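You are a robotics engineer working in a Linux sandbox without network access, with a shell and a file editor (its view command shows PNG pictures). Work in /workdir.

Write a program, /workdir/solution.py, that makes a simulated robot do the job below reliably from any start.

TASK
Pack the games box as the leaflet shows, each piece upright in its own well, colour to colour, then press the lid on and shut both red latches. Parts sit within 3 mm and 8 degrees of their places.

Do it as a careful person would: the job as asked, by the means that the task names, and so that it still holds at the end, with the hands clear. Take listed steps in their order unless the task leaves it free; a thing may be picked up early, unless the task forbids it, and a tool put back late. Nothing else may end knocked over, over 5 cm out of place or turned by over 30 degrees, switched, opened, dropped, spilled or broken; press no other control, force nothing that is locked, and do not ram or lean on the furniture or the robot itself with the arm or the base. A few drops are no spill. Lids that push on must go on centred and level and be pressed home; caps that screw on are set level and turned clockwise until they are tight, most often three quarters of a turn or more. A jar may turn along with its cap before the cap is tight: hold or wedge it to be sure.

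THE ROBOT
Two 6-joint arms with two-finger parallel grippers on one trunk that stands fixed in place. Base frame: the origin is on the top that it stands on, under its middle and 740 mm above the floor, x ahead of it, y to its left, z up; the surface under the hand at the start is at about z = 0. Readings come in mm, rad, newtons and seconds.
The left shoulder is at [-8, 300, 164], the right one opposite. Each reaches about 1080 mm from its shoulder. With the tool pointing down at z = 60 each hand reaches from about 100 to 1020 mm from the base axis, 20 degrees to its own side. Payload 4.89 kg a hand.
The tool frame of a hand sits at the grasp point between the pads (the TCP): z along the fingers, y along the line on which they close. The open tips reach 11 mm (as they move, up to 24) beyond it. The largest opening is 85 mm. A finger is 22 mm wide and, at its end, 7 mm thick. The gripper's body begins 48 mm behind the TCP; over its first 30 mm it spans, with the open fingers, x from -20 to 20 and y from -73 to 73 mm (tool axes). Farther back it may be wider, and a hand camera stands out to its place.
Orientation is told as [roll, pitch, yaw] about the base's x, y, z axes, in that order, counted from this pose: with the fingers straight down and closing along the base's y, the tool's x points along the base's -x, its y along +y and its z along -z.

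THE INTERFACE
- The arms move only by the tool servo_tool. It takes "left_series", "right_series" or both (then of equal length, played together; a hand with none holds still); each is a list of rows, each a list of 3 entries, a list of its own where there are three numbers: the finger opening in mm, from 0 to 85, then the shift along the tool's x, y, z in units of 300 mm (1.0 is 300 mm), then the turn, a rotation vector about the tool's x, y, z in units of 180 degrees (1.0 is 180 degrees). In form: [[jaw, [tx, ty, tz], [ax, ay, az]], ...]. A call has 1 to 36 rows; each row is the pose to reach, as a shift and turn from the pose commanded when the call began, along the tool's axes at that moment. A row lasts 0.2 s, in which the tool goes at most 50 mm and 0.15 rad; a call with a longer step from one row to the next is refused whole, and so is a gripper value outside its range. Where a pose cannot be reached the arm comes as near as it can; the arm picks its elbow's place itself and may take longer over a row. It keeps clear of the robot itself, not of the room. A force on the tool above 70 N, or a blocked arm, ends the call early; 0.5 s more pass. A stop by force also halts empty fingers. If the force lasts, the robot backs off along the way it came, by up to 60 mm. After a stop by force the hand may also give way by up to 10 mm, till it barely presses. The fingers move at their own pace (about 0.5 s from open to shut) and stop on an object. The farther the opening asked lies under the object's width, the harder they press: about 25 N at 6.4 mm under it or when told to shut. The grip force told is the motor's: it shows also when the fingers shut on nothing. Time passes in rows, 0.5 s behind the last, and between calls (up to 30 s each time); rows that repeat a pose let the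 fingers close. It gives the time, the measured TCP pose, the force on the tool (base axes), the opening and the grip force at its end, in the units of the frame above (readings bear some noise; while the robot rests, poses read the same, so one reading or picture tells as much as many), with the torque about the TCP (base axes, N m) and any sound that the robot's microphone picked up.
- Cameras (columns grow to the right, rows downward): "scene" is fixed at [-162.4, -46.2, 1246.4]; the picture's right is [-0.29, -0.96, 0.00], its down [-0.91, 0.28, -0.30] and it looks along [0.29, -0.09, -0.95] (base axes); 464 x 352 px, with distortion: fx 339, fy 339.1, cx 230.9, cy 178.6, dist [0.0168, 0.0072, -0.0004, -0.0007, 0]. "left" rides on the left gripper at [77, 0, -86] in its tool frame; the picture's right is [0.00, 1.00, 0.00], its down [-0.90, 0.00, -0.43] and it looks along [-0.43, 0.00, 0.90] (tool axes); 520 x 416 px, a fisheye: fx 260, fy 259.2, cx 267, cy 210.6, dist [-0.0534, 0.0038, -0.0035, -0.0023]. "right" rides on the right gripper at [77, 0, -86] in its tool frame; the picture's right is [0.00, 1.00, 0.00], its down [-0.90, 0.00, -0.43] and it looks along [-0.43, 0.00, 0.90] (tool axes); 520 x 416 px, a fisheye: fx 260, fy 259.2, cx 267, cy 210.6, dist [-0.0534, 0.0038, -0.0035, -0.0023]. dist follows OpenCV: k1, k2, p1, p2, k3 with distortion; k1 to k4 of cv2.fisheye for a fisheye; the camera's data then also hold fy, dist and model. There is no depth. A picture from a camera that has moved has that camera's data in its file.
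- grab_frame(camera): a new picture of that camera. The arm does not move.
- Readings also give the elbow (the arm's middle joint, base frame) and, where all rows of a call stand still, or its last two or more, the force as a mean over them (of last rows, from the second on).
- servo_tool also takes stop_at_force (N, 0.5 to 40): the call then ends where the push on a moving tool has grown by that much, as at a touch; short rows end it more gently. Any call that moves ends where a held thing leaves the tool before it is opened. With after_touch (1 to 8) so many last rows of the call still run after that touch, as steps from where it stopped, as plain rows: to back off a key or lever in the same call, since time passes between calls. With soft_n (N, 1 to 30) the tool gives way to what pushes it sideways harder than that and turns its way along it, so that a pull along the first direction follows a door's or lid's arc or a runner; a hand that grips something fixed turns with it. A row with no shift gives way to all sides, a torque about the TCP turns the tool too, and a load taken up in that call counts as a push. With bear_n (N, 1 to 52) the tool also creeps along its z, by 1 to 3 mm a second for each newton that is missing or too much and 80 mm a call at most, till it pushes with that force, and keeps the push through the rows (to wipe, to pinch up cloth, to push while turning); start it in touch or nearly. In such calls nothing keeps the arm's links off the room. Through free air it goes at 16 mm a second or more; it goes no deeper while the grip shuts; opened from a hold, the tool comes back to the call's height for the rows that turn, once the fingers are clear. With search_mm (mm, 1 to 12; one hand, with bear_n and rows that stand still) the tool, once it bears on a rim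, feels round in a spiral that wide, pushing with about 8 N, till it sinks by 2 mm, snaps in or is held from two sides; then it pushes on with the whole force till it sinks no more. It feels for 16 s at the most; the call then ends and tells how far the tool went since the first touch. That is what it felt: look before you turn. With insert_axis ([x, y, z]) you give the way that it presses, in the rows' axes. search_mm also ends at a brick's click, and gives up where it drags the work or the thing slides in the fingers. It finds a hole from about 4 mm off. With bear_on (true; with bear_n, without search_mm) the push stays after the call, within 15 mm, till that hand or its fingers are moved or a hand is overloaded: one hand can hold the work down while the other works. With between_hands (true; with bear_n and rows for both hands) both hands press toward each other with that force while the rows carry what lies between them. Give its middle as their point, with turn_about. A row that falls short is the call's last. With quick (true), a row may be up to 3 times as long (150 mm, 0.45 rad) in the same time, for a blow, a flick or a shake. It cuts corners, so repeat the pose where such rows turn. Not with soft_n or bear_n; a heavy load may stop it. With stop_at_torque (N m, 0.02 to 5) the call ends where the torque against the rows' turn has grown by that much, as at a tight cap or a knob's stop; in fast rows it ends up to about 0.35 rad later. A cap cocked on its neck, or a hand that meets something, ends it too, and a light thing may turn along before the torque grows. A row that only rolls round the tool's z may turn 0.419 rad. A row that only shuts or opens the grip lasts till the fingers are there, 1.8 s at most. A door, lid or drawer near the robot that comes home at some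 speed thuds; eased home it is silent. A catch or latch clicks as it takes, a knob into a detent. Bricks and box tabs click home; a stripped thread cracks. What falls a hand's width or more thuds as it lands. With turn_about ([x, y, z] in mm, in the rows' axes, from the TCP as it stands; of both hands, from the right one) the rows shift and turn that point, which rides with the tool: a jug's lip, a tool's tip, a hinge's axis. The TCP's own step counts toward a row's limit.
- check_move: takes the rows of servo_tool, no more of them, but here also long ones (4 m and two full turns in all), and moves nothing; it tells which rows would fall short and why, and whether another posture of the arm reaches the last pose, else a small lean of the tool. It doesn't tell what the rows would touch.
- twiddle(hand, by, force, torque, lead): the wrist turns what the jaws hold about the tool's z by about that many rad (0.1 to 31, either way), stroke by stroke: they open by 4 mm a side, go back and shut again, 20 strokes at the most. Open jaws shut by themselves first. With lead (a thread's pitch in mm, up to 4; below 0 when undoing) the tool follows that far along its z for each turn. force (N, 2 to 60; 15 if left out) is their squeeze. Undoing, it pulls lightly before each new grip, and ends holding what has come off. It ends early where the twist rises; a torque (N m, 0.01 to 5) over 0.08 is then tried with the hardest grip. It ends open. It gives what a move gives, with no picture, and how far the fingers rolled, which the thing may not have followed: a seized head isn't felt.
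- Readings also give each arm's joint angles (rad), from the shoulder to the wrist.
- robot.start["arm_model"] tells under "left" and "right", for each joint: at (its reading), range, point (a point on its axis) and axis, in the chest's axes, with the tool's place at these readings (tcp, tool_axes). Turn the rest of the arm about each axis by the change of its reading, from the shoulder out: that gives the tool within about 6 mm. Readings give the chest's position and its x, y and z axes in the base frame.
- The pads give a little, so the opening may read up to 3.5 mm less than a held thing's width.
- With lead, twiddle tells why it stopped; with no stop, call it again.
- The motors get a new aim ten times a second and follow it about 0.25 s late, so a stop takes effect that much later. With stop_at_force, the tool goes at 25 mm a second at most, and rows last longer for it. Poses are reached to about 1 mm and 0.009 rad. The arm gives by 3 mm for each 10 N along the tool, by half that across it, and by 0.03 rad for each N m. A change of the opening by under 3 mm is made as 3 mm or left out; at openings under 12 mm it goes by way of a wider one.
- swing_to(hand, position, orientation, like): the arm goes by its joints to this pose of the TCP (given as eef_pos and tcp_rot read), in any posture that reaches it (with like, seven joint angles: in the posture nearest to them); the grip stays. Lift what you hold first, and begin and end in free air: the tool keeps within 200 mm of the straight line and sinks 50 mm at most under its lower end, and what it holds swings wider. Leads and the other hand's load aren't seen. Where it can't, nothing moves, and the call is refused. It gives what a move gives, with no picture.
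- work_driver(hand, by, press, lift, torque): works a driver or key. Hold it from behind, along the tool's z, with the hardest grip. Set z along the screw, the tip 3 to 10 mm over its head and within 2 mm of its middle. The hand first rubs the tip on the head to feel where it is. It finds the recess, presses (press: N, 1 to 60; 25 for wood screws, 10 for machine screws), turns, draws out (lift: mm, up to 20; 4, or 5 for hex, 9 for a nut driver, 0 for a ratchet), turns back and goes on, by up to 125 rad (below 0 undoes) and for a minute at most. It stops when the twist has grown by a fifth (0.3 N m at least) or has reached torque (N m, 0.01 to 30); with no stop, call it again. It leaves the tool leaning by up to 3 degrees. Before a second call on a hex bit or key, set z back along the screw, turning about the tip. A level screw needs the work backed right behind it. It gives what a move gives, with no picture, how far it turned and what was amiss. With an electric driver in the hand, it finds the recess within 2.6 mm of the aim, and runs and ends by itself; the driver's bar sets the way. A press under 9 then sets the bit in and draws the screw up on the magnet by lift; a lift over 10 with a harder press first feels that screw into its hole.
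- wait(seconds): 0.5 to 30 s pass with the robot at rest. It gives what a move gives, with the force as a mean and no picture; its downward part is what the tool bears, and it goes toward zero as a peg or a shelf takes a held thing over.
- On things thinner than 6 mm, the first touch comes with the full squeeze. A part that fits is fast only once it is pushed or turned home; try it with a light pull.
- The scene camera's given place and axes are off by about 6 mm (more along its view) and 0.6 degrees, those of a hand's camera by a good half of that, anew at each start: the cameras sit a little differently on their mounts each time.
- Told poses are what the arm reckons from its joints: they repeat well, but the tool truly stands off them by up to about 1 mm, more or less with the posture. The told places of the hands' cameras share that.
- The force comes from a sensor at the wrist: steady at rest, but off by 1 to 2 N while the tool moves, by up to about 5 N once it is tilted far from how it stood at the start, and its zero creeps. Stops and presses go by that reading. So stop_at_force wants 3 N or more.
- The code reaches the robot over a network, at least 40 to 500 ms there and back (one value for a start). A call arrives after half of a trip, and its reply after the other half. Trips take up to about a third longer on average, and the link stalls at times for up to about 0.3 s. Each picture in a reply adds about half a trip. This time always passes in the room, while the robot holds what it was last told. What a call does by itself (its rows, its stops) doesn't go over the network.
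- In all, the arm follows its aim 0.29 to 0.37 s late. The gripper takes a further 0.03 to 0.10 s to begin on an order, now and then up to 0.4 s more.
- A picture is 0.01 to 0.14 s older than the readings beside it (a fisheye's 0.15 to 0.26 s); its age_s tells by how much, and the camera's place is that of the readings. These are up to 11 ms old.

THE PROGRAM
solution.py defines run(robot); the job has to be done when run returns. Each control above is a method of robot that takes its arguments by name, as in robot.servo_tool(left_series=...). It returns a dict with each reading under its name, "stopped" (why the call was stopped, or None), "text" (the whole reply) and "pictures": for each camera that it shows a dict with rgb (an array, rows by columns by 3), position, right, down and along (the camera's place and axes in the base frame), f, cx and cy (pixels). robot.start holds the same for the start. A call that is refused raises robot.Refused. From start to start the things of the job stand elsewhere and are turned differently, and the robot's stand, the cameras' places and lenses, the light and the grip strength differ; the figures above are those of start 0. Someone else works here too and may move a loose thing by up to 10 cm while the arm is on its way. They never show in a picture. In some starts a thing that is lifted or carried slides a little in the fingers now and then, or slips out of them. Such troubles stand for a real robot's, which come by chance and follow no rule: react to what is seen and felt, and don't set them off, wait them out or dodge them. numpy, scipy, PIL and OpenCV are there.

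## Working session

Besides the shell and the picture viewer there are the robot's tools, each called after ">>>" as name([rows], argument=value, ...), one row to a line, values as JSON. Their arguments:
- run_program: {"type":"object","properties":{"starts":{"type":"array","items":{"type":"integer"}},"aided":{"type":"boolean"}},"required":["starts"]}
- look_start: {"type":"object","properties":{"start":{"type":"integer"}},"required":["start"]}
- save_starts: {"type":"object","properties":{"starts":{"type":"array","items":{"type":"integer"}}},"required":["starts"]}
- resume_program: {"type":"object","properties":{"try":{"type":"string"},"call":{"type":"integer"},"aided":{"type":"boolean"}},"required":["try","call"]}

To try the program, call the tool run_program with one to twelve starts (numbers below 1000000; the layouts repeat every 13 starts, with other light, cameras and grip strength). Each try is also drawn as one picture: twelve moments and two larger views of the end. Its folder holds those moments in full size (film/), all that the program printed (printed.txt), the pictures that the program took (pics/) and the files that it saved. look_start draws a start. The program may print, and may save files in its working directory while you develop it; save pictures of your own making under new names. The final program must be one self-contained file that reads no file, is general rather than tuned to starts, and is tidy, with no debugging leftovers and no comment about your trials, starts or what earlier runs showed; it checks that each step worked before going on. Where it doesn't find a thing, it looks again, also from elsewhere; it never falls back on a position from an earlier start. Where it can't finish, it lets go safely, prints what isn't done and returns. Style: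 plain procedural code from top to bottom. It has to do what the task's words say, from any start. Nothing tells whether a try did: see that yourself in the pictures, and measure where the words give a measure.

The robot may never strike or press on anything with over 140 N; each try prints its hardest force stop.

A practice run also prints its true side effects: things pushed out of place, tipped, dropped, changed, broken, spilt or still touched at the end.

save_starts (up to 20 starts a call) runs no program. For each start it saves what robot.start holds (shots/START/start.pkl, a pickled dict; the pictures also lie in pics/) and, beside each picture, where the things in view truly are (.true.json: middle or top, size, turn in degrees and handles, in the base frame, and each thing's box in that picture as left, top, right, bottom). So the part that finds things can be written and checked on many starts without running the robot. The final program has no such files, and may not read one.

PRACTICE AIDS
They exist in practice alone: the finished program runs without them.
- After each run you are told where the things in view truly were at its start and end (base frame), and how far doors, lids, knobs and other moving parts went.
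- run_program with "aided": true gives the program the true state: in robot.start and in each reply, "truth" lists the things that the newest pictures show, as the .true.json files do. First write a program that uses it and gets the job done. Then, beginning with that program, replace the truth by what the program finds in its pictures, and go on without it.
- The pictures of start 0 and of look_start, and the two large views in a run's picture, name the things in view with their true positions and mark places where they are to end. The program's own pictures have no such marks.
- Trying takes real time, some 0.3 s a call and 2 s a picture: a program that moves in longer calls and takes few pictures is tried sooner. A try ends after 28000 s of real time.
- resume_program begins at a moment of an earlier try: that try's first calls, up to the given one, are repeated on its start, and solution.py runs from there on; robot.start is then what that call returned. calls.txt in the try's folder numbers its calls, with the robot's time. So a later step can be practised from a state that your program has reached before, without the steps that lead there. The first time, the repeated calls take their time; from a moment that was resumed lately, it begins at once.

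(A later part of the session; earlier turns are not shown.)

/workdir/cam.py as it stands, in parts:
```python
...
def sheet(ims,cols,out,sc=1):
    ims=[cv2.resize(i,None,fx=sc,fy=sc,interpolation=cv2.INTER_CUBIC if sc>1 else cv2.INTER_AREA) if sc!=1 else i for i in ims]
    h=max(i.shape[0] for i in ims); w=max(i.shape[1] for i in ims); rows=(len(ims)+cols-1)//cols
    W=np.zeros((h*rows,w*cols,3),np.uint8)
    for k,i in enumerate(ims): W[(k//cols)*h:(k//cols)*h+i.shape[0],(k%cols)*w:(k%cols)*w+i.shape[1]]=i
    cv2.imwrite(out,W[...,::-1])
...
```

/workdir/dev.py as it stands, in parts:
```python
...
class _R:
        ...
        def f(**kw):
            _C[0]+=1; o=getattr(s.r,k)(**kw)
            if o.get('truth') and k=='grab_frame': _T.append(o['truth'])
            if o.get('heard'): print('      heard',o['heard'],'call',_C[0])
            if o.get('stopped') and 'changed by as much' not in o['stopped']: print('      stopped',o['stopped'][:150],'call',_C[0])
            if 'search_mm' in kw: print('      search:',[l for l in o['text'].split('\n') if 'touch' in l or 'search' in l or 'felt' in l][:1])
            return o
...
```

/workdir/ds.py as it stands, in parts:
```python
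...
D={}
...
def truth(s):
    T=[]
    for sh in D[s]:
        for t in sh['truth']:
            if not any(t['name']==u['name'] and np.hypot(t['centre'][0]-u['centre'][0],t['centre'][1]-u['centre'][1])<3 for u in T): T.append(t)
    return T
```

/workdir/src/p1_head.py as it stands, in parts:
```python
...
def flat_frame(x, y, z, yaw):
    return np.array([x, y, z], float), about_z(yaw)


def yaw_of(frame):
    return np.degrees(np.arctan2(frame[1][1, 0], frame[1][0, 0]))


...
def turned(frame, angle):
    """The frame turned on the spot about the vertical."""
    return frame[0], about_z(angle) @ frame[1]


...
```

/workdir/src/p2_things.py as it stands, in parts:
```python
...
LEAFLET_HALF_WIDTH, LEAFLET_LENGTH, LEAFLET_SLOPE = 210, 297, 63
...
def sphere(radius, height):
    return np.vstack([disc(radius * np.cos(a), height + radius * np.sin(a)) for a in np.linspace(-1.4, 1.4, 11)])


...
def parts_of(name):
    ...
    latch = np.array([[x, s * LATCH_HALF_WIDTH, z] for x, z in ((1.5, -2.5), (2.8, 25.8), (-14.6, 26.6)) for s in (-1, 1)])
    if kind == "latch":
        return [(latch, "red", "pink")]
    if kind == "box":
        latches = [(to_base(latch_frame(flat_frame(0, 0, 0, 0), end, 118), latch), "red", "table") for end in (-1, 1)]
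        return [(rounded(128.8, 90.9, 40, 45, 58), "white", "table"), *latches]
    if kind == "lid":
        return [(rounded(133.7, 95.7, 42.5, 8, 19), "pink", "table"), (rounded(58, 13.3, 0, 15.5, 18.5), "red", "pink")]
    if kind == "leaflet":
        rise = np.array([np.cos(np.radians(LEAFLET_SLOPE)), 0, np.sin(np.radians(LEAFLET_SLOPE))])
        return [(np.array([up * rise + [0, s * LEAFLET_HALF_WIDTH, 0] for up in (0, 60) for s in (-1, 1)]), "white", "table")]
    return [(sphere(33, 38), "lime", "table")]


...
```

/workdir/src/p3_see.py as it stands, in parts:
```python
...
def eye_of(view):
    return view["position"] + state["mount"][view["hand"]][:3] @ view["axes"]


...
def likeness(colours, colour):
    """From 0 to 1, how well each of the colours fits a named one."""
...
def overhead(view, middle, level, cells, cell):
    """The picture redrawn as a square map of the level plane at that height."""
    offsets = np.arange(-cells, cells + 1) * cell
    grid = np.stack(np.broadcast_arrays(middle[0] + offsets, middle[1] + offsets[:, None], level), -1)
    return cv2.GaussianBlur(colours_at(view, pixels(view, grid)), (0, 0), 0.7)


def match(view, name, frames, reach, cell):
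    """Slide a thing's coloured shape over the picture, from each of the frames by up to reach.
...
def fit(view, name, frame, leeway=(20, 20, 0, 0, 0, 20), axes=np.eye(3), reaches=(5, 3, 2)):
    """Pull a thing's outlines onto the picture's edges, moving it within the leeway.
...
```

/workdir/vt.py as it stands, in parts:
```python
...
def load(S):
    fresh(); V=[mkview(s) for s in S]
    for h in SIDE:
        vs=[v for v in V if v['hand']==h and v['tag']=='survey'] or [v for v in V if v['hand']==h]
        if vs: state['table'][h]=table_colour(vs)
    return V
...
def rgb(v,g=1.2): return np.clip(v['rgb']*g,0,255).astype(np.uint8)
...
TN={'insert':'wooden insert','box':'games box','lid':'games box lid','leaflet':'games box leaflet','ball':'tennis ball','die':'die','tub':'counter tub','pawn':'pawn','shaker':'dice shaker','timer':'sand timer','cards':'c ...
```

```bash
cd /workdir && cat src/p6_hold.py
```

```text
# ---------------------------------------------------------------- looking about

def viewpoints(hand, frame, height, yaws, aside=0):
    """The clear poses, for these yaws, from which the camera looks down on a thing."""
    poses = np.array([[*(frame[0] + about_z(yaw) @ [0.25 * height, aside, 0])[:2], height, yaw, 0] for yaw in yaws])
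    return poses[clearance(hand, poses, state["jaw"][hand], obstacles()) > 10]


def look_over(robot, hand, name):
    """Look at the whole of the box, or of what is in or on it, with its length across the picture."""
    yaw = yaw_of(frame_of(name))
    poses = np.vstack([viewpoints(hand, frame_of(name), 180, yaws) for yaws in ([yaw - 90, yaw + 90], [yaw, yaw + 180])])
    if not len(poses):
        raise Setback(f"no clear view of the {name}")
    travel(robot, hand, min(poses[:2], key=lambda pose: abs(unwound(hand, pose)[3] - measured_pose(hand)[3])
                            + abs(wrap(pose[3] - yaw - 90, 180)) * 9), opening=max(state["jaw"][hand], 60))
    return look(robot, hand)


def survey_views(robot, hand):
    use_hand(robot, hand)
    for x, y, yaw in SURVEY[hand]:
        travel(robot, hand, np.array([x, y, SURVEY_HEIGHT, yaw, 15]), heights=[SURVEY_HEIGHT])
        yield look(robot, hand)


def search(robot, name):
    """Look for a thing round its last known place, then all over the table."""
    hand, views = state["hand"], []
    if name in state["things"]:
        for pose in viewpoints(hand, frame_of(name), 220, measured_pose(hand)[3] + np.array([0, 120, -120])):
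            travel(robot, hand, pose)
            views.append(look(robot, hand))
            if find(name, views):
                return
    for hand in (hand, OTHER[hand]):
        use_hand(robot, hand)
        stops = np.array([[x, y, 200, yaw, 10] for x, y in SEARCH_PLACES for yaw in (0, 90, -90, 180)], float)
        rooms = np.where(stops[:, 1] * SIDE[hand] < 200, clearance(hand, stops, state["jaw"][hand], obstacles()), 0)
        for choices, room in zip(stops.reshape(-1, 4, 5), rooms.reshape(-1, 4)):
            if room.max() > 15:
                travel(robot, hand, choices[np.argmax(room > 15)])
                views.append(look(robot, hand))
                if find(name, views[-2:]):
                    return
    raise Setback(f"the {name} is nowhere to be seen")


def observe(robot, hand, name):
    """Get an exact frame of the insert, box or lid, wherever it now is. Returns the view."""
    for _ in range(3):
        bring_in(robot, hand)
        believed = frame_of(name)
        view = look_over(robot, hand, name)
        if not seen_again(view, name):
            search(robot, name)
        elif gap_between(believed, frame_of(name)) < 15:
            return view
    raise Setback(f"the {name} could not be measured")


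def bring_in(robot, hand):
    """Put a hand to work; the first time, learn how its camera sits from views of the insert."""
    use_hand(robot, hand)
    if hand in state["calibrated"]:
        return
    insert = frame_of("insert")
    yaws = arm_directions(hand, insert[0])[0] + np.arange(-120, 121, 20)
    around = viewpoints(hand, insert, 135, yaws)
    if len(around) < 4:
        raise Setback(f"the {hand} hand cannot look at the insert")
    sides = [viewpoints(hand, insert, 135, [around[len(around) // 2][3]], aside) for aside in (-40, 40)]
    views = []
    for pose in np.vstack([around[0], *sides, around[-1]]):
        travel(robot, hand, pose, opening=70)
        views.append(look(robot, hand))
    mount, insert, support = mount_from(views, insert)
    if support < 0.55 or np.linalg.norm(mount[:3]) > 25:
        search(robot, "insert")
        raise Setback(f"the {hand} camera's views of the insert disagree")
    state["mount"][hand], state["things"]["insert"] = mount, insert
    state["calibrated"].add(hand)


# ---------------------------------------------------------------- taking and setting down

def alike_frames(name, frame):
    """The frames in which a thing fills the same place."""
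    return [turned(frame, turn) for turn in range(0, 360, SYMMETRY.get(kind_of(name), 15))]


def grips_on(name):
    """The poses in which a thing can be taken, each with what speaks against it."""
    width, _, tips = GRIPS[kind_of(name)]
    offsets = {"lid": (0, -18, 18), "cards": (0, -12, 12)}.get(name, [0])
    grips = []
    for frame in alike_frames(name, frame_of(name)):
        for lean in {"insert": [0], "lid": (0, 8, -8)}.get(name, (0, 12, 22, -12)):
            height = tips + tip_reach(width) * np.cos(np.radians(lean)) + 11 * abs(np.sin(np.radians(lean)))
            grips += [(np.array([*to_base(frame, [offset, 0, height]), yaw_of(frame), lean]), 0.5 * abs(lean) + 0.3 * abs(offset))
                      for offset in offsets]
    return grips


def room_above(hand, poses, opening, solids, load=None):
    """The room at each pose and on the way down to it."""
    return np.min([clearance(hand, poses + [0, 0, up, 0, 0], opening, solids, load) for up in (0, 20, HOVER)], axis=0)


def best_goal(hand, name, grip, goals):
    """Of the goals for a thing held so, the one with most room and the best view: (merit, goal)."""
    poses = np.array([pose_for(goal, grip) for goal in goals])
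    load = moved_balls(grip, balls_of(name)) if name not in PIECES else None
    solids = obstacles(name) if name in PIECES else obstacles(name, "box", "insert", *state["packed"])
    room = room_above(hand, poses, GRIPS[kind_of(name)][0] + RELEASE, solids, load)
    cameras = poses[:, :3] + tool_axes(poses) @ CAMERA_PLACE
    merit = np.minimum(room, 7) - 0.02 * np.linalg.norm((cameras - frame_of("box")[0])[:, :2], axis=1)
    merit[room < 1.5] = -np.inf
    return merit.max(), goals[merit.argmax()]


def plan_grip(name, goals):
    """The hand and pose for taking a thing that leave most room, here and at one of its goals."""
    poses, drawbacks = map(np.array, zip(*grips_on(name)))
    options = []
    for hand in SIDE:
        room = room_above(hand, poses, GRIPS[kind_of(name)][1], obstacles(name, *(["box"] if name == "lid" else [])))
        turns = np.array([abs(unwound(hand, pose)[3] - measured_pose(hand)[3]) for pose in poses])
        merits = np.minimum(room, 12) - drawbacks - (0.015 * turns if hand == state["hand"] else 7)
        options += [(merit, hand, pose) for merit, pose, spare in zip(merits, poses, room) if spare > 1.5]
    best = (-np.inf, None, None)
    for merit, hand, pose in sorted(options, key=lambda option: -option[0])[:60]:
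        if merit + 6 < best[0]:
            break
        merit += best_goal(hand, name, relative(tool_frame(pose), frame_of(name)), goals)[0]
        if merit > best[0]:
            best = (merit, hand, pose)
    if best[1] is None:
        raise Setback(f"no room to take the {name}")
    return best[1:]


def lower(robot, hand, pose, last, force=3.0):
    """Go down to a pose, exactly over it for the last mm and up to a touch. Returns the height left."""
    if not slide(robot, hand, shifted(pose, z=last), step=5, stop_at_force=force + 2):
        settle(robot, hand, shifted(pose, z=last))
        slide(robot, hand, shifted(pose, z=-3), step=1.2, stop_at_force=force)
    return measured_pose(hand)[2] - pose[2]


def rise(robot, hand, height):
    slide(robot, hand, shifted(measured_pose(hand), z=height), step=15)


def holds(hand, name):
    return abs(measured_width(hand) - GRIPS[kind_of(name)][0] + 0.5) < 3


def take(robot, name, goals):
    """Look at a thing from just above and shut the fingers on it. Returns the hand."""
    opening, hover = GRIPS[kind_of(name)][1], 100 if name == "lid" else HOVER
    hand, pose = plan_grip(name, goals)
    for _ in range(5):
        bring_in(robot, hand)
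        travel(robot, hand, shifted(pose, z=hover), opening)
        view = look(robot, hand)
        if not seen_again(view, name):
            search(robot, name)
            view = None
        for other in PIECES if view else ():
            if other != name and other not in state["packed"] and gap_between(frame_of(other), frame_of(name)) < 150:
                seen_again(view, other)
        aimed_hand, aimed = hand, pose
        hand, pose = plan_grip(name, goals)
        change = pose - aimed
        if view and hand == aimed_hand and np.linalg.norm([*change[:3], wrap(change[3]), change[4]]) < 12:
            break
    else:
        raise Setback(f"the {name} does not stay in one place")
    slide(robot, hand, shifted(pose, z=hover))
    if slide(robot, hand, pose, step=5, stop_at_force=5):
        if measured_pose(hand)[2] > pose[2] + 3:
            raise Setback(f"the fingers met something over the {name}")
        pose[2] = measured_pose(hand)[2] + 1
    settle(robot, hand, pose)
    set_jaw(robot, hand, 0)
    if not holds(hand, name):
        set_jaw(robot, hand, opening)
        raise Setback(f"the fingers missed the {name}")
    place, axes = relative(measured_frame(hand), frame_of(name))[0], relative(tool_frame(pose), frame_of(name))[1]
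    state.update(held=name, grip=(place * [1, 0, 1], axes), origin=frame_of(name))
    return hand


def release(robot, hand, frame, height=HOVER):
    """Let go of the thing, which now rests in this frame, and go up from it."""
    name = state["held"]
    set_jaw(robot, hand, GRIPS[kind_of(name)][0] + RELEASE)
    state["things"][name], state["held"] = frame, None
    rise(robot, hand, height)


def let_go(robot):
    """After a setback: put back what the hand still holds, and lift the hand clear."""
    hand, name = state["hand"], state["held"]
    if hand is None:
        return
    state["reading"] = robot.wait(seconds=1)
    if name and measured_width(hand) < 6:
        state["things"][name], state["held"] = flat_frame(*frame_of(name)[0][:2], 0, yaw_of(frame_of(name))), None
        set_jaw(robot, hand, 60)
    rise(robot, hand, max(115 - measured_pose(hand)[2], 0))
    if state["held"]:
        pose = pose_for(state["origin"], state["grip"])
        travel(robot, hand, shifted(pose, z=HOVER))
        lower(robot, hand, pose, 12)
        release(robot, hand, state["origin"])
```

```bash
cd /workdir && cat src/p7_job.py dev.py vt.py
```

```text
# ---------------------------------------------------------------- the job

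def find_everything(robot):
    views = []
    for hand in ("left", "right"):
        own = list(survey_views(robot, hand))
        state["table"][hand] = table_colour(own)
        views += own
    for name in ("leaflet", "ball", "lid", "box", "insert", "cards", *list(PIECES)[:-1]):
        find(name, views)
    for name in ("leaflet", "lid", "box", "insert", *PIECES):
        if name not in state["things"]:
            search(robot, name)


def hand_for(name):
    """The hand that reaches farthest round a thing."""
    yaws = np.arange(0, 360, 30)
    return max(SIDE, key=lambda hand: len(viewpoints(hand, frame_of(name), 135, yaws)) + 2 * (hand == state["hand"]))


def grip_seen(robot, hand, leeway):
    """Look whether the held thing has slid in the fingers, and correct the grip. Returns the view."""
    view, name, tool = look(robot, hand), state["held"], measured_frame(hand)
    if not holds(hand, name):
        raise Setback(f"the {name} is no longer held properly")
    frame, support, _ = fit(view, name, frame_of(name), leeway, tool[1])
    if support > 0.5:
        state["grip"] = relative(tool, frame)
    return view


def pack_insert(robot):
    hand = hand_for("insert")
    bring_in(robot, hand)
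    view = observe(robot, hand, "box")
    if label_end(view) > 0:
        state["things"]["box"] = turned(frame_of("box"), 180)
    goal = compose(frame_of("box"), flat_frame(0, 0, BOX_FLOOR, 0))
    hand = take(robot, "insert", [goal])
    rise(robot, hand, 30)
    travel(robot, hand, shifted(pose_for(goal, state["grip"]), z=75))
    grip_seen(robot, hand, (10, 2, 6, 1, 10, 2))
    pose = pose_for(goal, state["grip"])
    slide(robot, hand, shifted(pose, z=70))
    if lower(robot, hand, pose, 12, force=4) > 3:
        raise Setback("the insert does not go down into the box")
    release(robot, hand, goal)
    view = observe(robot, hand, "insert")
    if not seen_again(view, "box") or gap_between(frame_of("box"), frame_of("insert")) > 3:
        raise Setback("the insert is not in the middle of the box")


def sits_in_well(view, name):
    frame, support, _ = fit(view, name, well_frame(name), (6, 6, 0, 0, 0, 0), reaches=(3, 2))
    return support > 0.4 and gap_between(frame, well_frame(name)) < 2.5


def pack_piece(robot, name):
    hand = take(robot, name, alike_frames(name, well_frame(name)))
    rise(robot, hand, 20)
    turn = relative(well_frame(name), best_goal(hand, name, state["grip"], alike_frames(name, well_frame(name)))[1])
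    travel(robot, hand, shifted(pose_for(compose(well_frame(name), turn), state["grip"]), z=HOVER + 10))
    believed = frame_of("insert")
    view = grip_seen(robot, hand, (0, 0, 0, 0, 0, 0))
    if not seen_again(view, "insert"):
        raise Setback("the insert is not to be seen")
    state["things"]["box"] = compose(frame_of("insert"), relative(believed, frame_of("box")))
    pose = pose_for(compose(well_frame(name), turn), state["grip"])
    slide(robot, hand, shifted(pose, z=HOVER))
    height = lower(robot, hand, pose, WELL_DEPTH + 3)
    if height > 3:
        state["reading"] = robot.servo_tool(**{hand + "_series": [[0, [0, 0, 0], [0, 0, 0]]] * 3}, bear_n=6, search_mm=4,
                                            insert_axis=(measured_frame(hand)[1].T @ [0, 0, -1]).tolist())
        height = measured_pose(hand)[2] - pose[2]
    if height > 3:
        raise Setback(f"the {name} does not go into its well")
    release(robot, hand, well_frame(name), HOVER + 10)
    state["packed"].append(name)
    view = look(robot, hand)
    if not (seen_again(view, "insert") and sits_in_well(view, name)):
        state["packed"].remove(name)
        raise Setback(f"the {name} does not stand in its well")


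def put_lid_on(robot):
    seat = flat_frame(0, 0, LID_SEAT, 0)
    hand = plan_grip("lid", alike_frames("lid", compose(frame_of("box"), seat)))[0]
    observe(robot, hand, "box")
    goals = alike_frames("lid", compose(frame_of("box"), seat))
    hand = take(robot, "lid", goals)
    rise(robot, hand, 25)
    goal = best_goal(hand, "lid", state["grip"], goals)[1]
    travel(robot, hand, shifted(pose_for(goal, state["grip"]), z=30), heights=(0, 150, 210))
    grip_seen(robot, hand, (10, 2, 3, 1, 5, 2))
    pose = pose_for(goal, state["grip"])
    if lower(robot, hand, pose, 20, force=6) > 4:
        raise Setback("the lid does not go down onto the box")
    release(robot, hand, goal, 30)


def press_lid(robot):
    hand, lid = state["hand"], frame_of("lid")
    poses = np.array([[*to_base(lid, [0, 0, 18.5 + tip_reach(0)]), yaw, 0] for yaw in yaw_of(lid) + np.array([0, 180])])
    pose = max(poses, key=lambda p: min(clearance(hand, p, 0, obstacles("lid", "box"))[0], 20)
               - 0.01 * abs(unwound(hand, p)[3] - measured_pose(hand)[3]))
    travel(robot, hand, shifted(pose, z=20), opening=0, heights=[0])
    slide(robot, hand, shifted(pose, z=-12), step=1.5, stop_at_force=22)
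    height = measured_pose(hand)[2] - pose[2]
    rise(robot, hand, 40)
    if height > 1.5:
        raise Setback("the lid is not home")


def latch_stroke(box, end, aside, yaw):
    """The poses in which a finger's edge scoops a latch up and round, and pushes it home."""
    hinge = latch_frame(box, end, 0)
    return np.array([[*to_base(hinge, [out + 11, aside, up + 24]), yaw_of(hinge) + yaw, 0] for out, up in LATCH_PATH])


def plan_latch(box, end):
    """The best way to work one latch of a box that stands so: (room, hand, poses)."""
    solids = obstacles("box", "lid", "insert", *PIECES)
    options = []
    for hand in SIDE:
        for aside in (0, -20, 20):
            for yaw in (0, 180):
                poses = latch_stroke(box, end, aside, yaw)
                room = clearance(hand, np.vstack([shifted(poses[0], z=70), poses[::3]]), 20, solids).min()
                options.append((min(room, 12) - 0.1 * abs(aside) - 3 * (hand != state["hand"]), room, hand, poses))
    return max(options, key=lambda option: option[0])[1:]


def box_under_lid():
    return compose(frame_of("lid"), flat_frame(0, 0, -LID_SEAT, 0))


def drag_box(robot, shift):
    """Slide the covered box over the table by its lid's strap."""
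    lid = frame_of("lid")
    goal = (lid[0] + shift, lid[1])
    hand = take(robot, "lid", [goal])
    slide(robot, hand, shifted(measured_pose(hand), *shift), step=4, stop_at_force=15)
    release(robot, hand, frame_of("lid"))
    state["things"]["box"] = box_under_lid()


def make_room(robot):
    """Move the box by the least that lets a hand at both latches."""
    box = frame_of("box")
    solids = obstacles("box", "lid", "insert", *PIECES) + robot_feet()
    for distance in range(0, 101, 10):
        for angle in range(0, 360, 45) if distance else [0]:
            shift = about_z(angle) @ [distance, 0, 0]
            there = (box[0] + shift, box[1])
            balls = moved_balls(there, balls_of("box"))
            if (distance_to(solids, balls[:, :3]) > balls[:, 3]).all() and all(plan_latch(there, end)[0] > 4 for end in (-1, 1)):
                if distance:
                    drag_box(robot, shift)
                return
    raise Setback("there is no room at the latches")


def latch_angle(view, end):
    """How far a latch stands open, if it is seen to be up against the lid; else 118."""
    shut = latch_frame(box_under_lid(), end, 0)
    frame, support, _ = fit(view, "latch", shut, (0, 1, 0, 0, 20, 0), shut[1])
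    return Rotation.from_matrix(shut[1].T @ frame[1]).as_rotvec(degrees=True)[1] if support > 0.4 else 118


def shut_latch(robot, end):
    _, hand, poses = plan_latch(frame_of("box"), end)
    bring_in(robot, hand)
    travel(robot, hand, shifted(poses[0], z=70), opening=20)
    if slide(robot, hand, poses[0], step=5, stop_at_force=6):
        raise Setback("the fingers met something beside the latch")
    poses[:, 3] = measured_pose(hand)[3] + wrap(poses[:, 3] - measured_pose(hand)[3])
    play(robot, hand, poses[1:], stop_at_force=8)
    slide(robot, hand, poses[-3])
    rise(robot, hand, 50)


def shut_latches(robot):
    for _ in range(4):
        view = observe(robot, state["hand"], "lid")
        state["things"]["box"] = box_under_lid()
        open_ends = [end for end in (-1, 1) if latch_angle(view, end) > 3]
        if not open_ends:
            return
        make_room(robot)
        for end in open_ends:
            shut_latch(robot, end)
    raise Setback("a latch is still open")


def attempt(robot, step, *details):
    """Do a step, with a few more goes if it meets a setback. Tells whether it worked."""
    for _ in range(4):
        try:
            step(robot, *details)
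            return True
        except (Setback, robot.Refused) as trouble:
            print("Setback:", trouble)
            let_go(robot)
    return False


def run(robot):
    state.update(reading=robot.start, hand=None, held=None, things={}, packed=[], table={}, calibrated=set(),
                 jaw=dict.fromkeys(SIDE, 85.0), pictures=dict.fromkeys(SIDE, 0),
                 bias={hand: np.zeros(3) for hand in SIDE}, mount={hand: np.zeros(6) for hand in SIDE})
    steps = [("finding the things", find_everything), ("the insert", pack_insert),
             *[(f"the {name}", pack_piece, name) for name in PIECES],
             ("the lid", put_lid_on), ("pressing the lid home", press_lid), ("the latches", shut_latches)]
    while steps and attempt(robot, *steps[0][1:]):
        steps.pop(0)
    if steps:
        print("Not done:", ", ".join(step[0] for step in steps))
    else:
        print("The box is packed, its lid is on and both latches are shut.")


# ======== development tail
import pickle as _pk, traceback as _tb, time as _time
np.set_printoptions(suppress=True,precision=1,linewidth=200)
_N=[0]; _T=[]
def _log(*a): print('%5.0f'%state['reading']['clock'],*a)
def _fs(f): return '(%.1f,%.1f,%.1f,%.1f)'%(*f[0],yaw_of(f))
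_look=look
def look(robot,hand):
    import sys
    v=_look(robot,hand); tag=sys._getframe(1).f_code.co_name+'<'+sys._getframe(2).f_code.co_name
    st={k:x for k,x in state.items() if k!='reading'}; st['reading']={k:x for k,x in state['reading'].items() if k!='pictures'}
    _pk.dump(dict(view=dict(v,rgb=v['rgb'].astype(np.uint8)),state=st,tag=tag,truth=_T[-1] if _T else None,calls=_C[0]),open('look%03d.pkl'%_N[0],'wb')); _N[0]+=1
    return v
_C=[0]
class _R:
    def __init__(s,r): s.r=r; s.Refused=r.Refused; s.start=r.start
    def __getattr__(s,k):
        def f(**kw):
            _C[0]+=1; o=getattr(s.r,k)(**kw)
            if o.get('truth') and k=='grab_frame': _T.append(o['truth'])
            if o.get('heard'): print('      heard',o['heard'],'call',_C[0])
            if o.get('stopped') and 'changed by as much' not in o['stopped']: print('      stopped',o['stopped'][:150],'call',_C[0])
            if 'search_mm' in kw: print('      search:',[l for l in o['text'].split('\n') if 'touch' in l or 'search' in l or 'felt' in l][:1])
            return o
        return f
def _wrap(name,fmt):
    f=globals()[name]
    def g(*a,**k):
        r=f(*a,**k); s=fmt(r,*a,**k)
        if s: _log(name,s)
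        return r
    globals()[name]=g
_wrap('mount_from',lambda r,*a:'%s %s q%.2f'%(r[0][:3],np.degrees(r[0][3:]).round(2).tolist(),r[2]))
_wrap('take',lambda r,robot,name,*a:'%s %s %s w%.1f dx%.1f L%d C%d'%(name,r,measured_pose(r),measured_width(r),state['grip'][0][0],_N[0]-1,_C[0]))
_wrap('lower',lambda r,robot,hand,pose,*a,**k:'%.1f at %s miss %s L%d'%(r,pose,(measured_pose(hand)-pose)[:2],_N[0]-1))
_wrap('latch_angle',lambda r,v,e:'%d %.1f L%d C%d'%(e,r,_N[0]-1,_C[0]))
_wrap('press_lid',lambda r,*a:'C%d'%_C[0])
_wrap('search',lambda r,robot,n:'%s %s L%d'%(n,_fs(frame_of(n)),_N[0]-1))
_wrap('drag_box',lambda r,robot,s:'%s'%s)
_wrap('find_everything',lambda r,*a:' '.join('%s(%.0f,%.0f)'%(n.replace(' pawn','P').replace(' tub','T'),*f[0][:2]) for n,f in state['things'].items()))
_run=run
def run(robot):
    t=_time.process_time()
    try: _run(_R(robot))
    except Exception: print(_tb.format_exc()[-900:])
    print('cpu %.0f looks %d calls %d'%(_time.process_time()-t,_N[0],_C[0]))
import pickle,time,sys,glob
exec(''.join(open(f).read() for f in sorted(glob.glob('/workdir/src/p[1-9]_*.py'))))
from cam import sheet
np.set_printoptions(suppress=True,precision=2,linewidth=200)
def fresh():
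    state.clear(); state.update(hand='right', held=None, things={}, packed=[], table={}, calibrated=set(),jaw=dict.fromkeys(SIDE, 85.0), pictures=dict.fromkeys(SIDE, 0),bias={hand: np.zeros(3) for hand in SIDE}, mount={hand: np.zeros(6) for hand in SIDE})
def mkview(sh):
    pic=sh['pic']; b=hand_balls(sh['width']); b[:,:3]=to_base((sh['p'],sh['R']),b[:,:3])
    return dict(pic,rgb=pic['rgb'].astype(np.float32),axes=np.array([pic['right'],pic['down'],pic['along']]),hand=sh['hand'],balls=b,tag=sh['tag'],truth=sh['truth'],tool=(sh['p'],sh['R']))
def load(S):
    fresh(); V=[mkview(s) for s in S]
    for h in SIDE:
        vs=[v for v in V if v['hand']==h and v['tag']=='survey'] or [v for v in V if v['hand']==h]
        if vs: state['table'][h]=table_colour(vs)
    return V
def getlook(run,i):
    d=pickle.load(open(glob.glob(f'/workdir/runs/{run}*')[0]+'/look%03d.pkl'%i,'rb')); state.clear(); state.update(d['state'])
    return dict(d['view'],rgb=d['view']['rgb'].astype(np.float32),tag=d['tag'],truth=d['truth'],calls=d['calls'])
def nlooks(run): return len(glob.glob(glob.glob(f'/workdir/runs/{run}*')[0]+'/look*.pkl'))
def rgb(v,g=1.2): return np.clip(v['rgb']*g,0,255).astype(np.uint8)
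def draw(view,name,frame,sc=3,edges=None,pad=14,im=None):
    if edges is None: edges=find_edges(view,name,frame,2)
    u=pixels(view,to_base(frame,edges[0]))
    big=cv2.resize(np.clip(view['rgb']*1.3,0,255).astype(np.uint8),None,fx=sc,fy=sc,interpolation=cv2.INTER_CUBIC)
    m=edge_misses(view,frame,edges)
    for p,w,e,pl in zip(u,edges[3],m,edges[2]):
        c=(0,255,0) if (w>.2 and abs(e)<.8) else ((255,255,0) if w>.2 else (255,0,255))
        cv2.circle(big,tuple(np.round(((p+.5)*sc-.5)*16).astype(int)),12 if sc>2 else 8,c,-1,cv2.LINE_AA,4)
    if not len(u): return big
    a=np.maximum((u.min(0)-pad)*sc,0).astype(int); b=((u.max(0)+pad)*sc).astype(int)
    return big[a[1]:b[1],a[0]:b[0]]
TN={'insert':'wooden insert','box':'games box','lid':'games box lid','leaflet':'games box leaflet','ball':'tennis ball','die':'die','tub':'counter tub','pawn':'pawn','shaker':'dice shaker','timer':'sand timer','cards':'card pack'}
```

```bash
cd /workdir && cat t9.py ds.py lay.py; python lay.py; ls runs | tail -20
```

```text
from vt import *
from ds import D,truth
M=pickle.load(open('mounts.pkl','rb')); OUT={}
for s in D:
    V=load(D[s]); T=truth(s); t0=time.time(); o=[]
    for n in ("leaflet", "ball", "lid", "box", "insert", "cards", *list(PIECES)[:-1]):
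        if not find(n,V[:6]): o.append(n+' MISSING'); continue
        f=frame_of(n); tt=[t for t in T if t['name']==TN[kind_of(n)]]
        d=min(((f[0][:2]+[97*(n=='leaflet'),0]-t['centre'][:2]) for t in tt),key=np.linalg.norm)
        if n=='leaflet': o.append('leaf %s %.1f'%(d.round(0),yaw_of(f)-tt[0]['yaw']-90))
        elif np.linalg.norm(d)>10: o.append('%s %.0f'%(n,np.linalg.norm(d)))
    OUT[s]=dict(state['things'])
    state['mount']['right']=M[s]; ok=seen_again(V[9],'box'); t=[t for t in T if t['name']=='games box'][0]
    print(s,round(time.time()-t0),o,ok,'label',round(wrap(yaw_of(frame_of('box'))+(label_end(V[9])>0)*180-t['yaw'])))
pickle.dump(OUT,open('things.pkl','wb'))
import pickle,glob,numpy as np
D={}
for f in sorted(glob.glob('runs/019_start13/shots.pkl')+glob.glob('runs/020_start*/shots.pkl')):
    D[int(f.split('start')[1].split('/')[0])]=pickle.load(open(f,'rb'))
def truth(s):
    T=[]
    for sh in D[s]:
        for t in sh['truth']:
            if not any(t['name']==u['name'] and np.hypot(t['centre'][0]-u['centre'][0],t['centre'][1]-u['centre'][1])<3 for u in T): T.append(t)
    return T
import json,glob,numpy as np
def layout(s):
    T=[]
    for f in glob.glob(f'shots/{s}/pics/000_*.true.json'):
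        for t in json.load(open(f))['things']:
            if not any(t['name']==u['name'] and t['centre']==u['centre'] for u in T): T.append(t)
    return T
if __name__=='__main__':
  for s in range(13):
    T=layout(s); o=[]
    for t in T:
        n=t['name'].replace('games box','B').replace('wooden ','').replace('counter ','').replace('sand ','').replace('dice ','').replace(' pack','')
        if 'latch' in n: continue
        o.append('%s(%d,%d%s)'%(n,t['centre'][0],t['centre'][1],',%d'%t['yaw'] if n[0] in 'Bic' else ''))
    print(s,' '.join(sorted(o)))
0 B leaflet(582,119,-90) B lid(313,409,-172) B(200,97,108) card(427,-19,151) cedar block(385,-770,98) die(225,-390) die(40,-155) insert(491,-269,-37) pawn(209,-344) pawn(236,-115) pawn(246,-205) pawn(411,100) shaker(225,-286) timer(363,-37) tub(164,-329) tub(179,-178)
1 B leaflet(586,175,-90) B lid(312,436,-177) B(225,89,9) card(157,-259,-57) die(234,-136) die(89,-295) insert(533,-212,-177) pawn(140,-202) pawn(339,-105) pawn(451,-35) pawn(72,-239) shaker(295,-203) timer(389,279) tub(159,-134) tub(429,24)
2 B leaflet(580,139,-88) B lid(292,464,-178) B(255,159,-90) card(407,96,16) die(392,204) die(6,-243) insert(559,-199,-20) pawn(235,-184) pawn(242,-110) pawn(53,63) pawn(76,-187) shaker(36,-81) timer(176,-10) tub(188,-71) tub(389,-19)
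3 B leaflet(571,98,-90) B lid(298,349,180) B(251,45,-92) card(204,-400,-84) die(264,-389) die(365,-145) insert(517,-343,-164) pawn(-11,-267) pawn(141,-142) pawn(202,-305) pawn(397,-71) shaker(292,-209) tennis ball(304,-488) timer(242,-195) tub(28,-109) tub(33,-182)
4 B leaflet(564,172,-90) B lid(310,425,-178) B(276,120,-90) card(43,-230,-86) die(29,-132) die(96,138) insert(530,-213,-55) pawn(144,-49) pawn(200,-73) pawn(231,-183) pawn(66,-42) shaker(342,-121) timer(404,145) tub(273,-268) tub(94,87)
5 B leaflet(581,150,-89) B lid(306,464,-180) B(263,160,-92) card(287,-23,9) die(142,-37) die(363,-180) insert(542,-217,-99) pawn(107,92) pawn(35,-99) pawn(445,114) shaker(369,-83) tennis ball(343,-380) timer(-31,-221) tub(257,-183) tub(393,144)
6 B leaflet(549,158,-91) B lid(281,408,-179) B(303,182,-180) card(208,-115,108) die(180,-253) die(365,-219) insert(535,-228,143) pawn(141,-142) pawn(207,3) pawn(284,-120) pawn(55,-105) shaker(292,-14) timer(382,5) tub(66,-197) tub(86,21)
7 B leaflet(578,172,-90) B lid(317,462,176) B(304,222,170) card(332,-128,-81) die(211,-103) die(297,-213) insert(485,-189,-165) pawn(231,-201) pawn(232,81) pawn(236,-250) pawn(334,-40) shaker(162,-235) timer(195,7) tub(272,-32) tub(379,-15)
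8 B leaflet(569,100,-90) B lid(299,368,-174) B(318,-19,0) card(188,-198,-10) die(145,-28) die(198,-149) insert(493,-254,80) pawn(197,-323) pawn(198,-395) pawn(49,-235) pawn(94,-107) shaker(31,-90) timer(213,109) tub(262,-248) tub(304,-329)
9 B leaflet(584,170,-90) B lid(309,451,-178) B(275,146,-90) card(182,-97,-139) die(190,-342) die(422,-16) insert(505,-211,-150) pawn(173,-158) pawn(208,-212) pawn(230,-299) pawn(365,-29) shaker(138,-9) timer(422,118) tub(142,-243) tub(263,-129)
10 B leaflet(585,89,-90) B lid(311,321,-176) B(286,15,-88) card(232,-176,84) die(155,-16) die(432,-90) insert(461,-321,-81) pawn(100,-163) pawn(203,-373) pawn(263,-245) pawn(58,-69) shaker(312,-207) timer(13,-233) tub(283,-334) tub(426,-22)
11 B leaflet(580,185,-89) B lid(328,395,-178) B(293,90,-90) card(135,16,113) die(269,-133) die(282,-270) insert(435,-205,-91) pawn(109,-147) pawn(159,-62) pawn(224,-113) pawn(23,-176) shaker(303,-195) tennis ball(244,-417) timer(205,-301) tub(172,-158) tub(446,-15)
12 B leaflet(586,223,-90) B lid(298,426,-177) B(268,121,-89) card(415,117,168) die(151,-141) die(228,-264) insert(448,-201,-89) pawn(114,-208) pawn(161,-368) pawn(290,-110) pawn(418,46) shaker(221,-92) timer(88,149) tub(163,-193) tub(341,-107)
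013_start4
014_start4
017_start13
018_start13
019_start13
020_start14
020_start15
020_start16
020_start17
020_start18
020_start19
020_start20
020_start21
020_start22
020_start23
020_start24
020_start25
021_start23
022_start14
022_start19
```

View /workdir/start0/pics/000_scene.png

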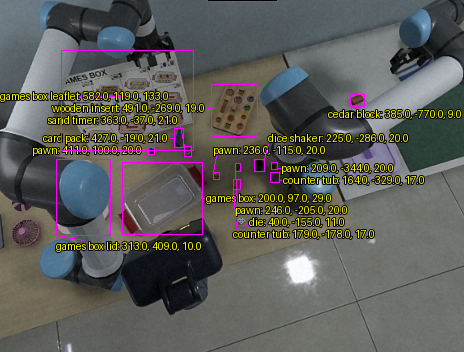

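```bash
cd /workdir && cat cam.py | head -40; cat > t10.py <<'E'
from vt import *
from ds import D,truth
ims=[]
for s in (19,20):
    V=load(D[s])
    for i in (1,2,4): ims.append(rgb(V[i]))
    print([(v['hand'],v['tool'][0].round()) for v in V[:6]])
im=np.vstack([np.hstack(ims[:3]),np.hstack(ims[3:])])
cv2.imwrite('v/a.png',im[:,:,::-1])
E
python t10.py
```

```text
import numpy as np, cv2, pickle
def axes(pic): return np.array([pic['right'],pic['down'],pic['along']],float)
def project(pic,P):
    q=(np.asarray(P,float)-pic['position'])@axes(pic).T
    r=np.hypot(q[...,0],q[...,1])+1e-9; t=np.arctan2(r,q[...,2]); k=pic['dist']; t2=t*t
    d=t*(1+t2*(k[0]+t2*(k[1]+t2*(k[2]+t2*k[3]))))/r
    return np.stack([pic['f']*d*q[...,0]+pic['cx'],pic['fy']*d*q[...,1]+pic['cy']],-1)
def rays(pic,uv):
    uv=np.asarray(uv,float); x=(uv[...,0]-pic['cx'])/pic['f']; y=(uv[...,1]-pic['cy'])/pic['fy']
    d=np.hypot(x,y)+1e-9; t=d.copy(); k=pic['dist']
    for _ in range(8):
        t2=t*t; t=d/(1+t2*(k[0]+t2*(k[1]+t2*(k[2]+t2*k[3]))))
    s=np.sin(t)/d
    return np.stack([x*s,y*s,np.cos(t)],-1)@axes(pic)
def onz(pic,uv,z):
    r=rays(pic,uv); return pic['position']+r*((z-pic['position'][2])/r[...,2:3])
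def plane(pic,o,ex,ey,w,h,res):
    xs=np.arange(-w,w+1e-6,res); ys=np.arange(h,-h-1e-6,-res)
    P=np.array(o,float)+xs[None,:,None]*np.array(ex,float)+ys[:,None,None]*np.array(ey,float)
    uv=project(pic,P).astype(np.float32)
    return cv2.remap(pic['rgb'],uv[...,0],uv[...,1],cv2.INTER_CUBIC)
def grid(im,w,h,res,step=10):
    im=im.copy()
    for x in range(-int(w//step)*step,int(w)+1,step):
        for y in range(-int(h//step)*step,int(h)+1,step):
            u,v=int(round((x+w)/res)),int(round((h-y)/res))
            cv2.drawMarker(im,(u,v),(0,255,255) if x and y else (255,0,255),cv2.MARKER_CROSS,5 if (x%50 or y%50) else 11,1)
    return im
def sheet(ims,cols,out,sc=1):
    ims=[cv2.resize(i,None,fx=sc,fy=sc,interpolation=cv2.INTER_CUBIC if sc>1 else cv2.INTER_AREA) if sc!=1 else i for i in ims]
    h=max(i.shape[0] for i in ims); w=max(i.shape[1] for i in ims); rows=(len(ims)+cols-1)//cols
    W=np.zeros((h*rows,w*cols,3),np.uint8)
    for k,i in enumerate(ims): W[(k//cols)*h:(k//cols)*h+i.shape[0],(k%cols)*w:(k%cols)*w+i.shape[1]]=i
    cv2.imwrite(out,W[...,::-1])
from scipy.spatial.transform import Rotation as Rot
def corr(pic,m):
    A=axes(pic); q=dict(pic); q['position']=pic['position']+m[:3]@A
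    B=Rot.from_rotvec(m[3:6]).as_matrix().T@A
    q['right'],q['down'],q['along']=B; return q
[('left', array([ 160., -180.,  320.])), ('left', array([ 400., -120.,  320.])), ('left', array([389., 300., 320.])), ('right', array([159., 169., 320.])), ('right', array([420.,  61., 320.])), ('right', array([ 460., -300.,  321.]))]
[('left', array([ 160., -180.,  320.])), ('left', array([ 400., -119.,  320.])), ('left', array([390., 300., 320.])), ('right', array([160., 170., 322.])), ('right', array([421.,  61., 321.])), ('right', array([ 460., -300.,  320.]))]
```

View /workdir/v/a.png

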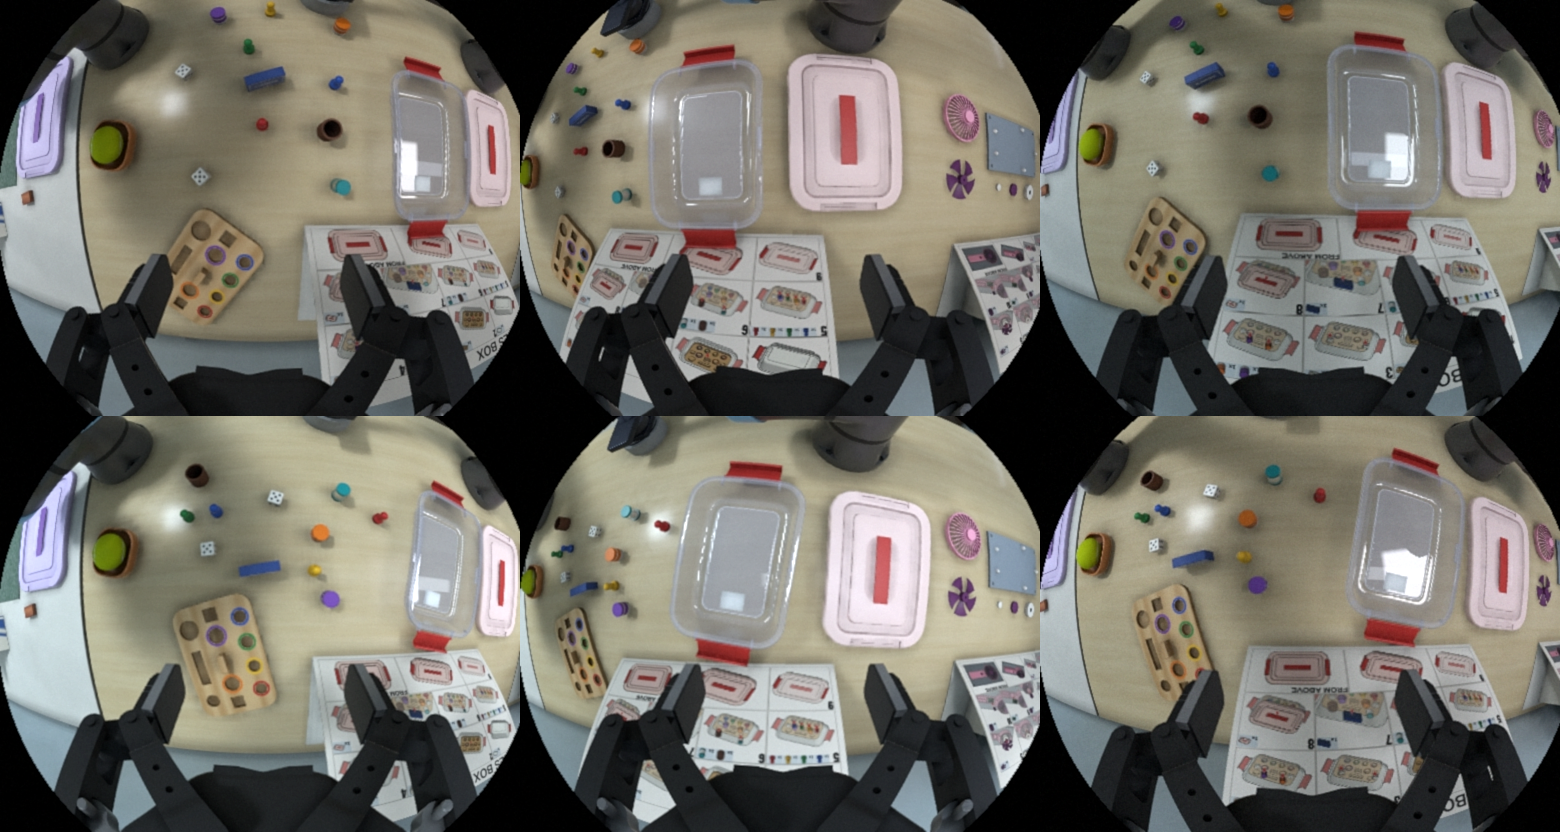

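```bash
cd /workdir && cat > t10.py <<'E'
from vt import *
from ds import D,truth
ims=[]
for s in (14,19,20):
    V=load(D[s]); T=truth(s); t=[t for t in T if t['name']==TN['leaflet']][0]; print(s,t['centre'],t.get('size'))
    for i in (1,2,4):
        view=V[i]; eye=eye_of(view)
        score, frame = match(view, 'leaflet', [flat_frame(eye[0], eye[1], 0, turn) for turn in range(-24,25,4)], 0.8 * eye[2], 4)
        f2,sup,e=fit(view,'leaflet',frame,reaches=(6,3,2))
        print(i,round(score,2),frame[0],round(yaw_of(frame)),f2[0],round(sup,2))
        c=overhead(view,np.array([400,150]),0,100,4); ims.append((np.dstack([likeness(c,'white')]*3)*255).astype(np.uint8))
sheet(ims,3,'v/a.png',1.5)
E
python t10.py
```

```text
14 [586.0, 175.0, 133.0] [420.0, 193.0, 265.0]
1 0.49 [488.3 175.    0. ] 0 [497.13 175.08   0.  ] 0.46
2 0.54 [486.6 171.2   0. ] 0 [496.43 177.46   0.  ] 0.49
4 0.45 [488.4 171.8   0. ] 0 [497.14 170.1    0.  ] 0.49
19 [549.0, 158.0, 133.0] [420.0, 193.0, 265.0]
1 0.41 [ 677.5 -159.7    0. ] 0 [ 699.57 -155.53    0.  ] 0.35
2 0.31 [477.9 635.3   0. ] 0 [487.34 645.18   0.  ] 0.24
4 0.33 [505.  228.3   0. ] -4 [498.27 205.5    0.  ] 0.26
20 [578.0, 172.0, 133.0] [420.0, 193.0, 265.0]
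1 0.49 [ 672.2 -127.6    0. ] 0 [ 692.35 -127.87    0.  ] 0.28
2 0.5 [475.1 175.4   0. ] 0 [481.37 168.24   0.  ] 0.44
4 0.52 [477.3 168.7   0. ] 0 [482.94 170.09   0.  ] 0.45
```

View /workdir/v/a.png

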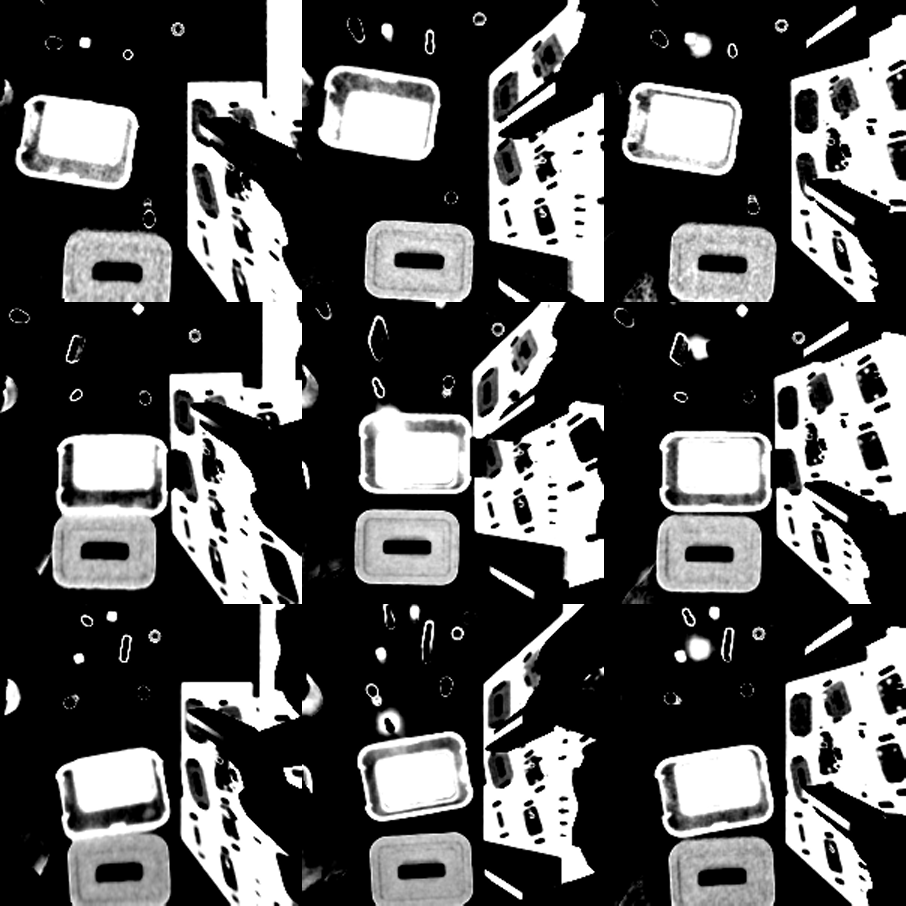

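```bash
cd /workdir && python - <<'E'
import re
s=open('src/p2_things.py').read()
old=s[s.index('    if kind == "leaflet":\n        rise'):s.index('    return [(sphere(33, 38)')]
new='''    if kind == "leaflet":
        rise = np.array([np.cos(np.radians(LEAFLET_SLOPE)), 0, np.sin(np.radians(LEAFLET_SLOPE))])
        margins = [(LEAFLET_HALF_WIDTH * np.array(sides), up) for sides, up in (((0.94, 1), 130), ((-1, -0.94), 130), ((-1, 1), 14))]
        return [(np.array([up * rise + [0, y, 0] for up in (0, top) for y in sides]), "white", "table") for sides, top in margins]
'''
open('src/p2_things.py','w').write(s.replace(old,new))
E
cat > t10.py <<'E'
from vt import *
from ds import D,truth
for s in D:
    V=load(D[s]); T=truth(s); t=[t for t in T if t['name']==TN['leaflet']][0]; o=[]
    for i in range(6):
        view=V[i]; eye=eye_of(view)
        score, frame = match(view, 'leaflet', [flat_frame(eye[0], eye[1], 0, turn) for turn in range(-24,25,4)], 0.8 * eye[2], 4)
        score, frame = match(view, 'leaflet', [turned(frame, turn) for turn in (-4, -2, 0, 2, 4)], 24, 2)
        f2,sup,e=fit(view,'leaflet',frame,reaches=(6,3,2))
        o.append('%.2f/%.2f(%d,%d)'%(score,sup,*(f2[0][:2]+[97,0]-t['centre'][:2])))
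    print(s,*o)
E
python t10.py
```

```text
13 0.27/0.33(3,-48) 0.40/0.53(-2,-2) 0.37/0.49(-3,-2) 0.28/0.29(9,38) 0.45/0.48(0,2) 0.20/0.37(-4,-98)
14 0.20/0.36(-597,-295) 0.37/0.42(8,24) 0.41/0.46(7,2) 0.27/0.41(12,21) 0.42/0.39(8,-3) 0.22/0.36(7,-136)
15 0.22/0.33(-582,-247) 0.10/0.05(-406,-27) 0.45/0.50(1,-1) 0.17/0.30(-120,-19) 0.43/0.46(1,-7) 0.24/0.41(4,-80)
16 0.32/0.34(0,-33) 0.50/0.50(-4,-1) 0.42/0.54(-2,0) 0.29/0.32(-1,23) 0.35/0.51(-1,-4) 0.22/0.35(0,-86)
17 0.24/0.31(0,-117) 0.35/0.43(0,-2) 0.44/0.53(3,-1) 0.31/0.31(7,-22) 0.47/0.44(0,-5) 0.22/0.34(-1,-135)
18 0.25/0.35(6,-69) 0.35/0.47(1,-2) 0.35/0.43(1,-5) 0.30/0.35(4,15) 0.41/0.50(-2,-4) 0.24/0.40(-1,-103)
19 0.20/0.32(-7,-122) 0.15/0.12(19,-289) 0.27/0.37(3,-6) 0.20/0.44(-551,24) 0.35/0.42(3,2) 0.14/0.28(-1,-204)
20 0.19/0.43(-576,-360) 0.38/0.47(0,-15) 0.39/0.43(0,-4) 0.16/0.46(-579,37) 0.47/0.50(1,0) 0.23/0.38(0,-118)
21 0.22/0.44(-571,-291) 0.34/0.46(2,-3) 0.34/0.39(0,-1) 0.27/0.43(9,3) 0.24/0.38(1,-1) 0.17/0.30(231,-560)
22 0.24/0.33(3,-100) 0.39/0.44(0,-1) 0.44/0.48(-1,0) 0.23/0.26(-99,-49) 0.47/0.50(-3,-3) 0.25/0.37(-5,-131)
24 0.22/0.42(-584,-368) 0.35/0.45(8,2) 0.41/0.50(8,-1) 0.32/0.50(6,0) 0.39/0.46(2,0) 0.22/0.31(1,-121)
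25 0.21/0.25(0,-147) 0.37/0.53(-4,-5) 0.29/0.40(-1,74) 0.30/0.36(6,-17) 0.46/0.53(-3,-1) 0.15/0.22(-351,-192)
```

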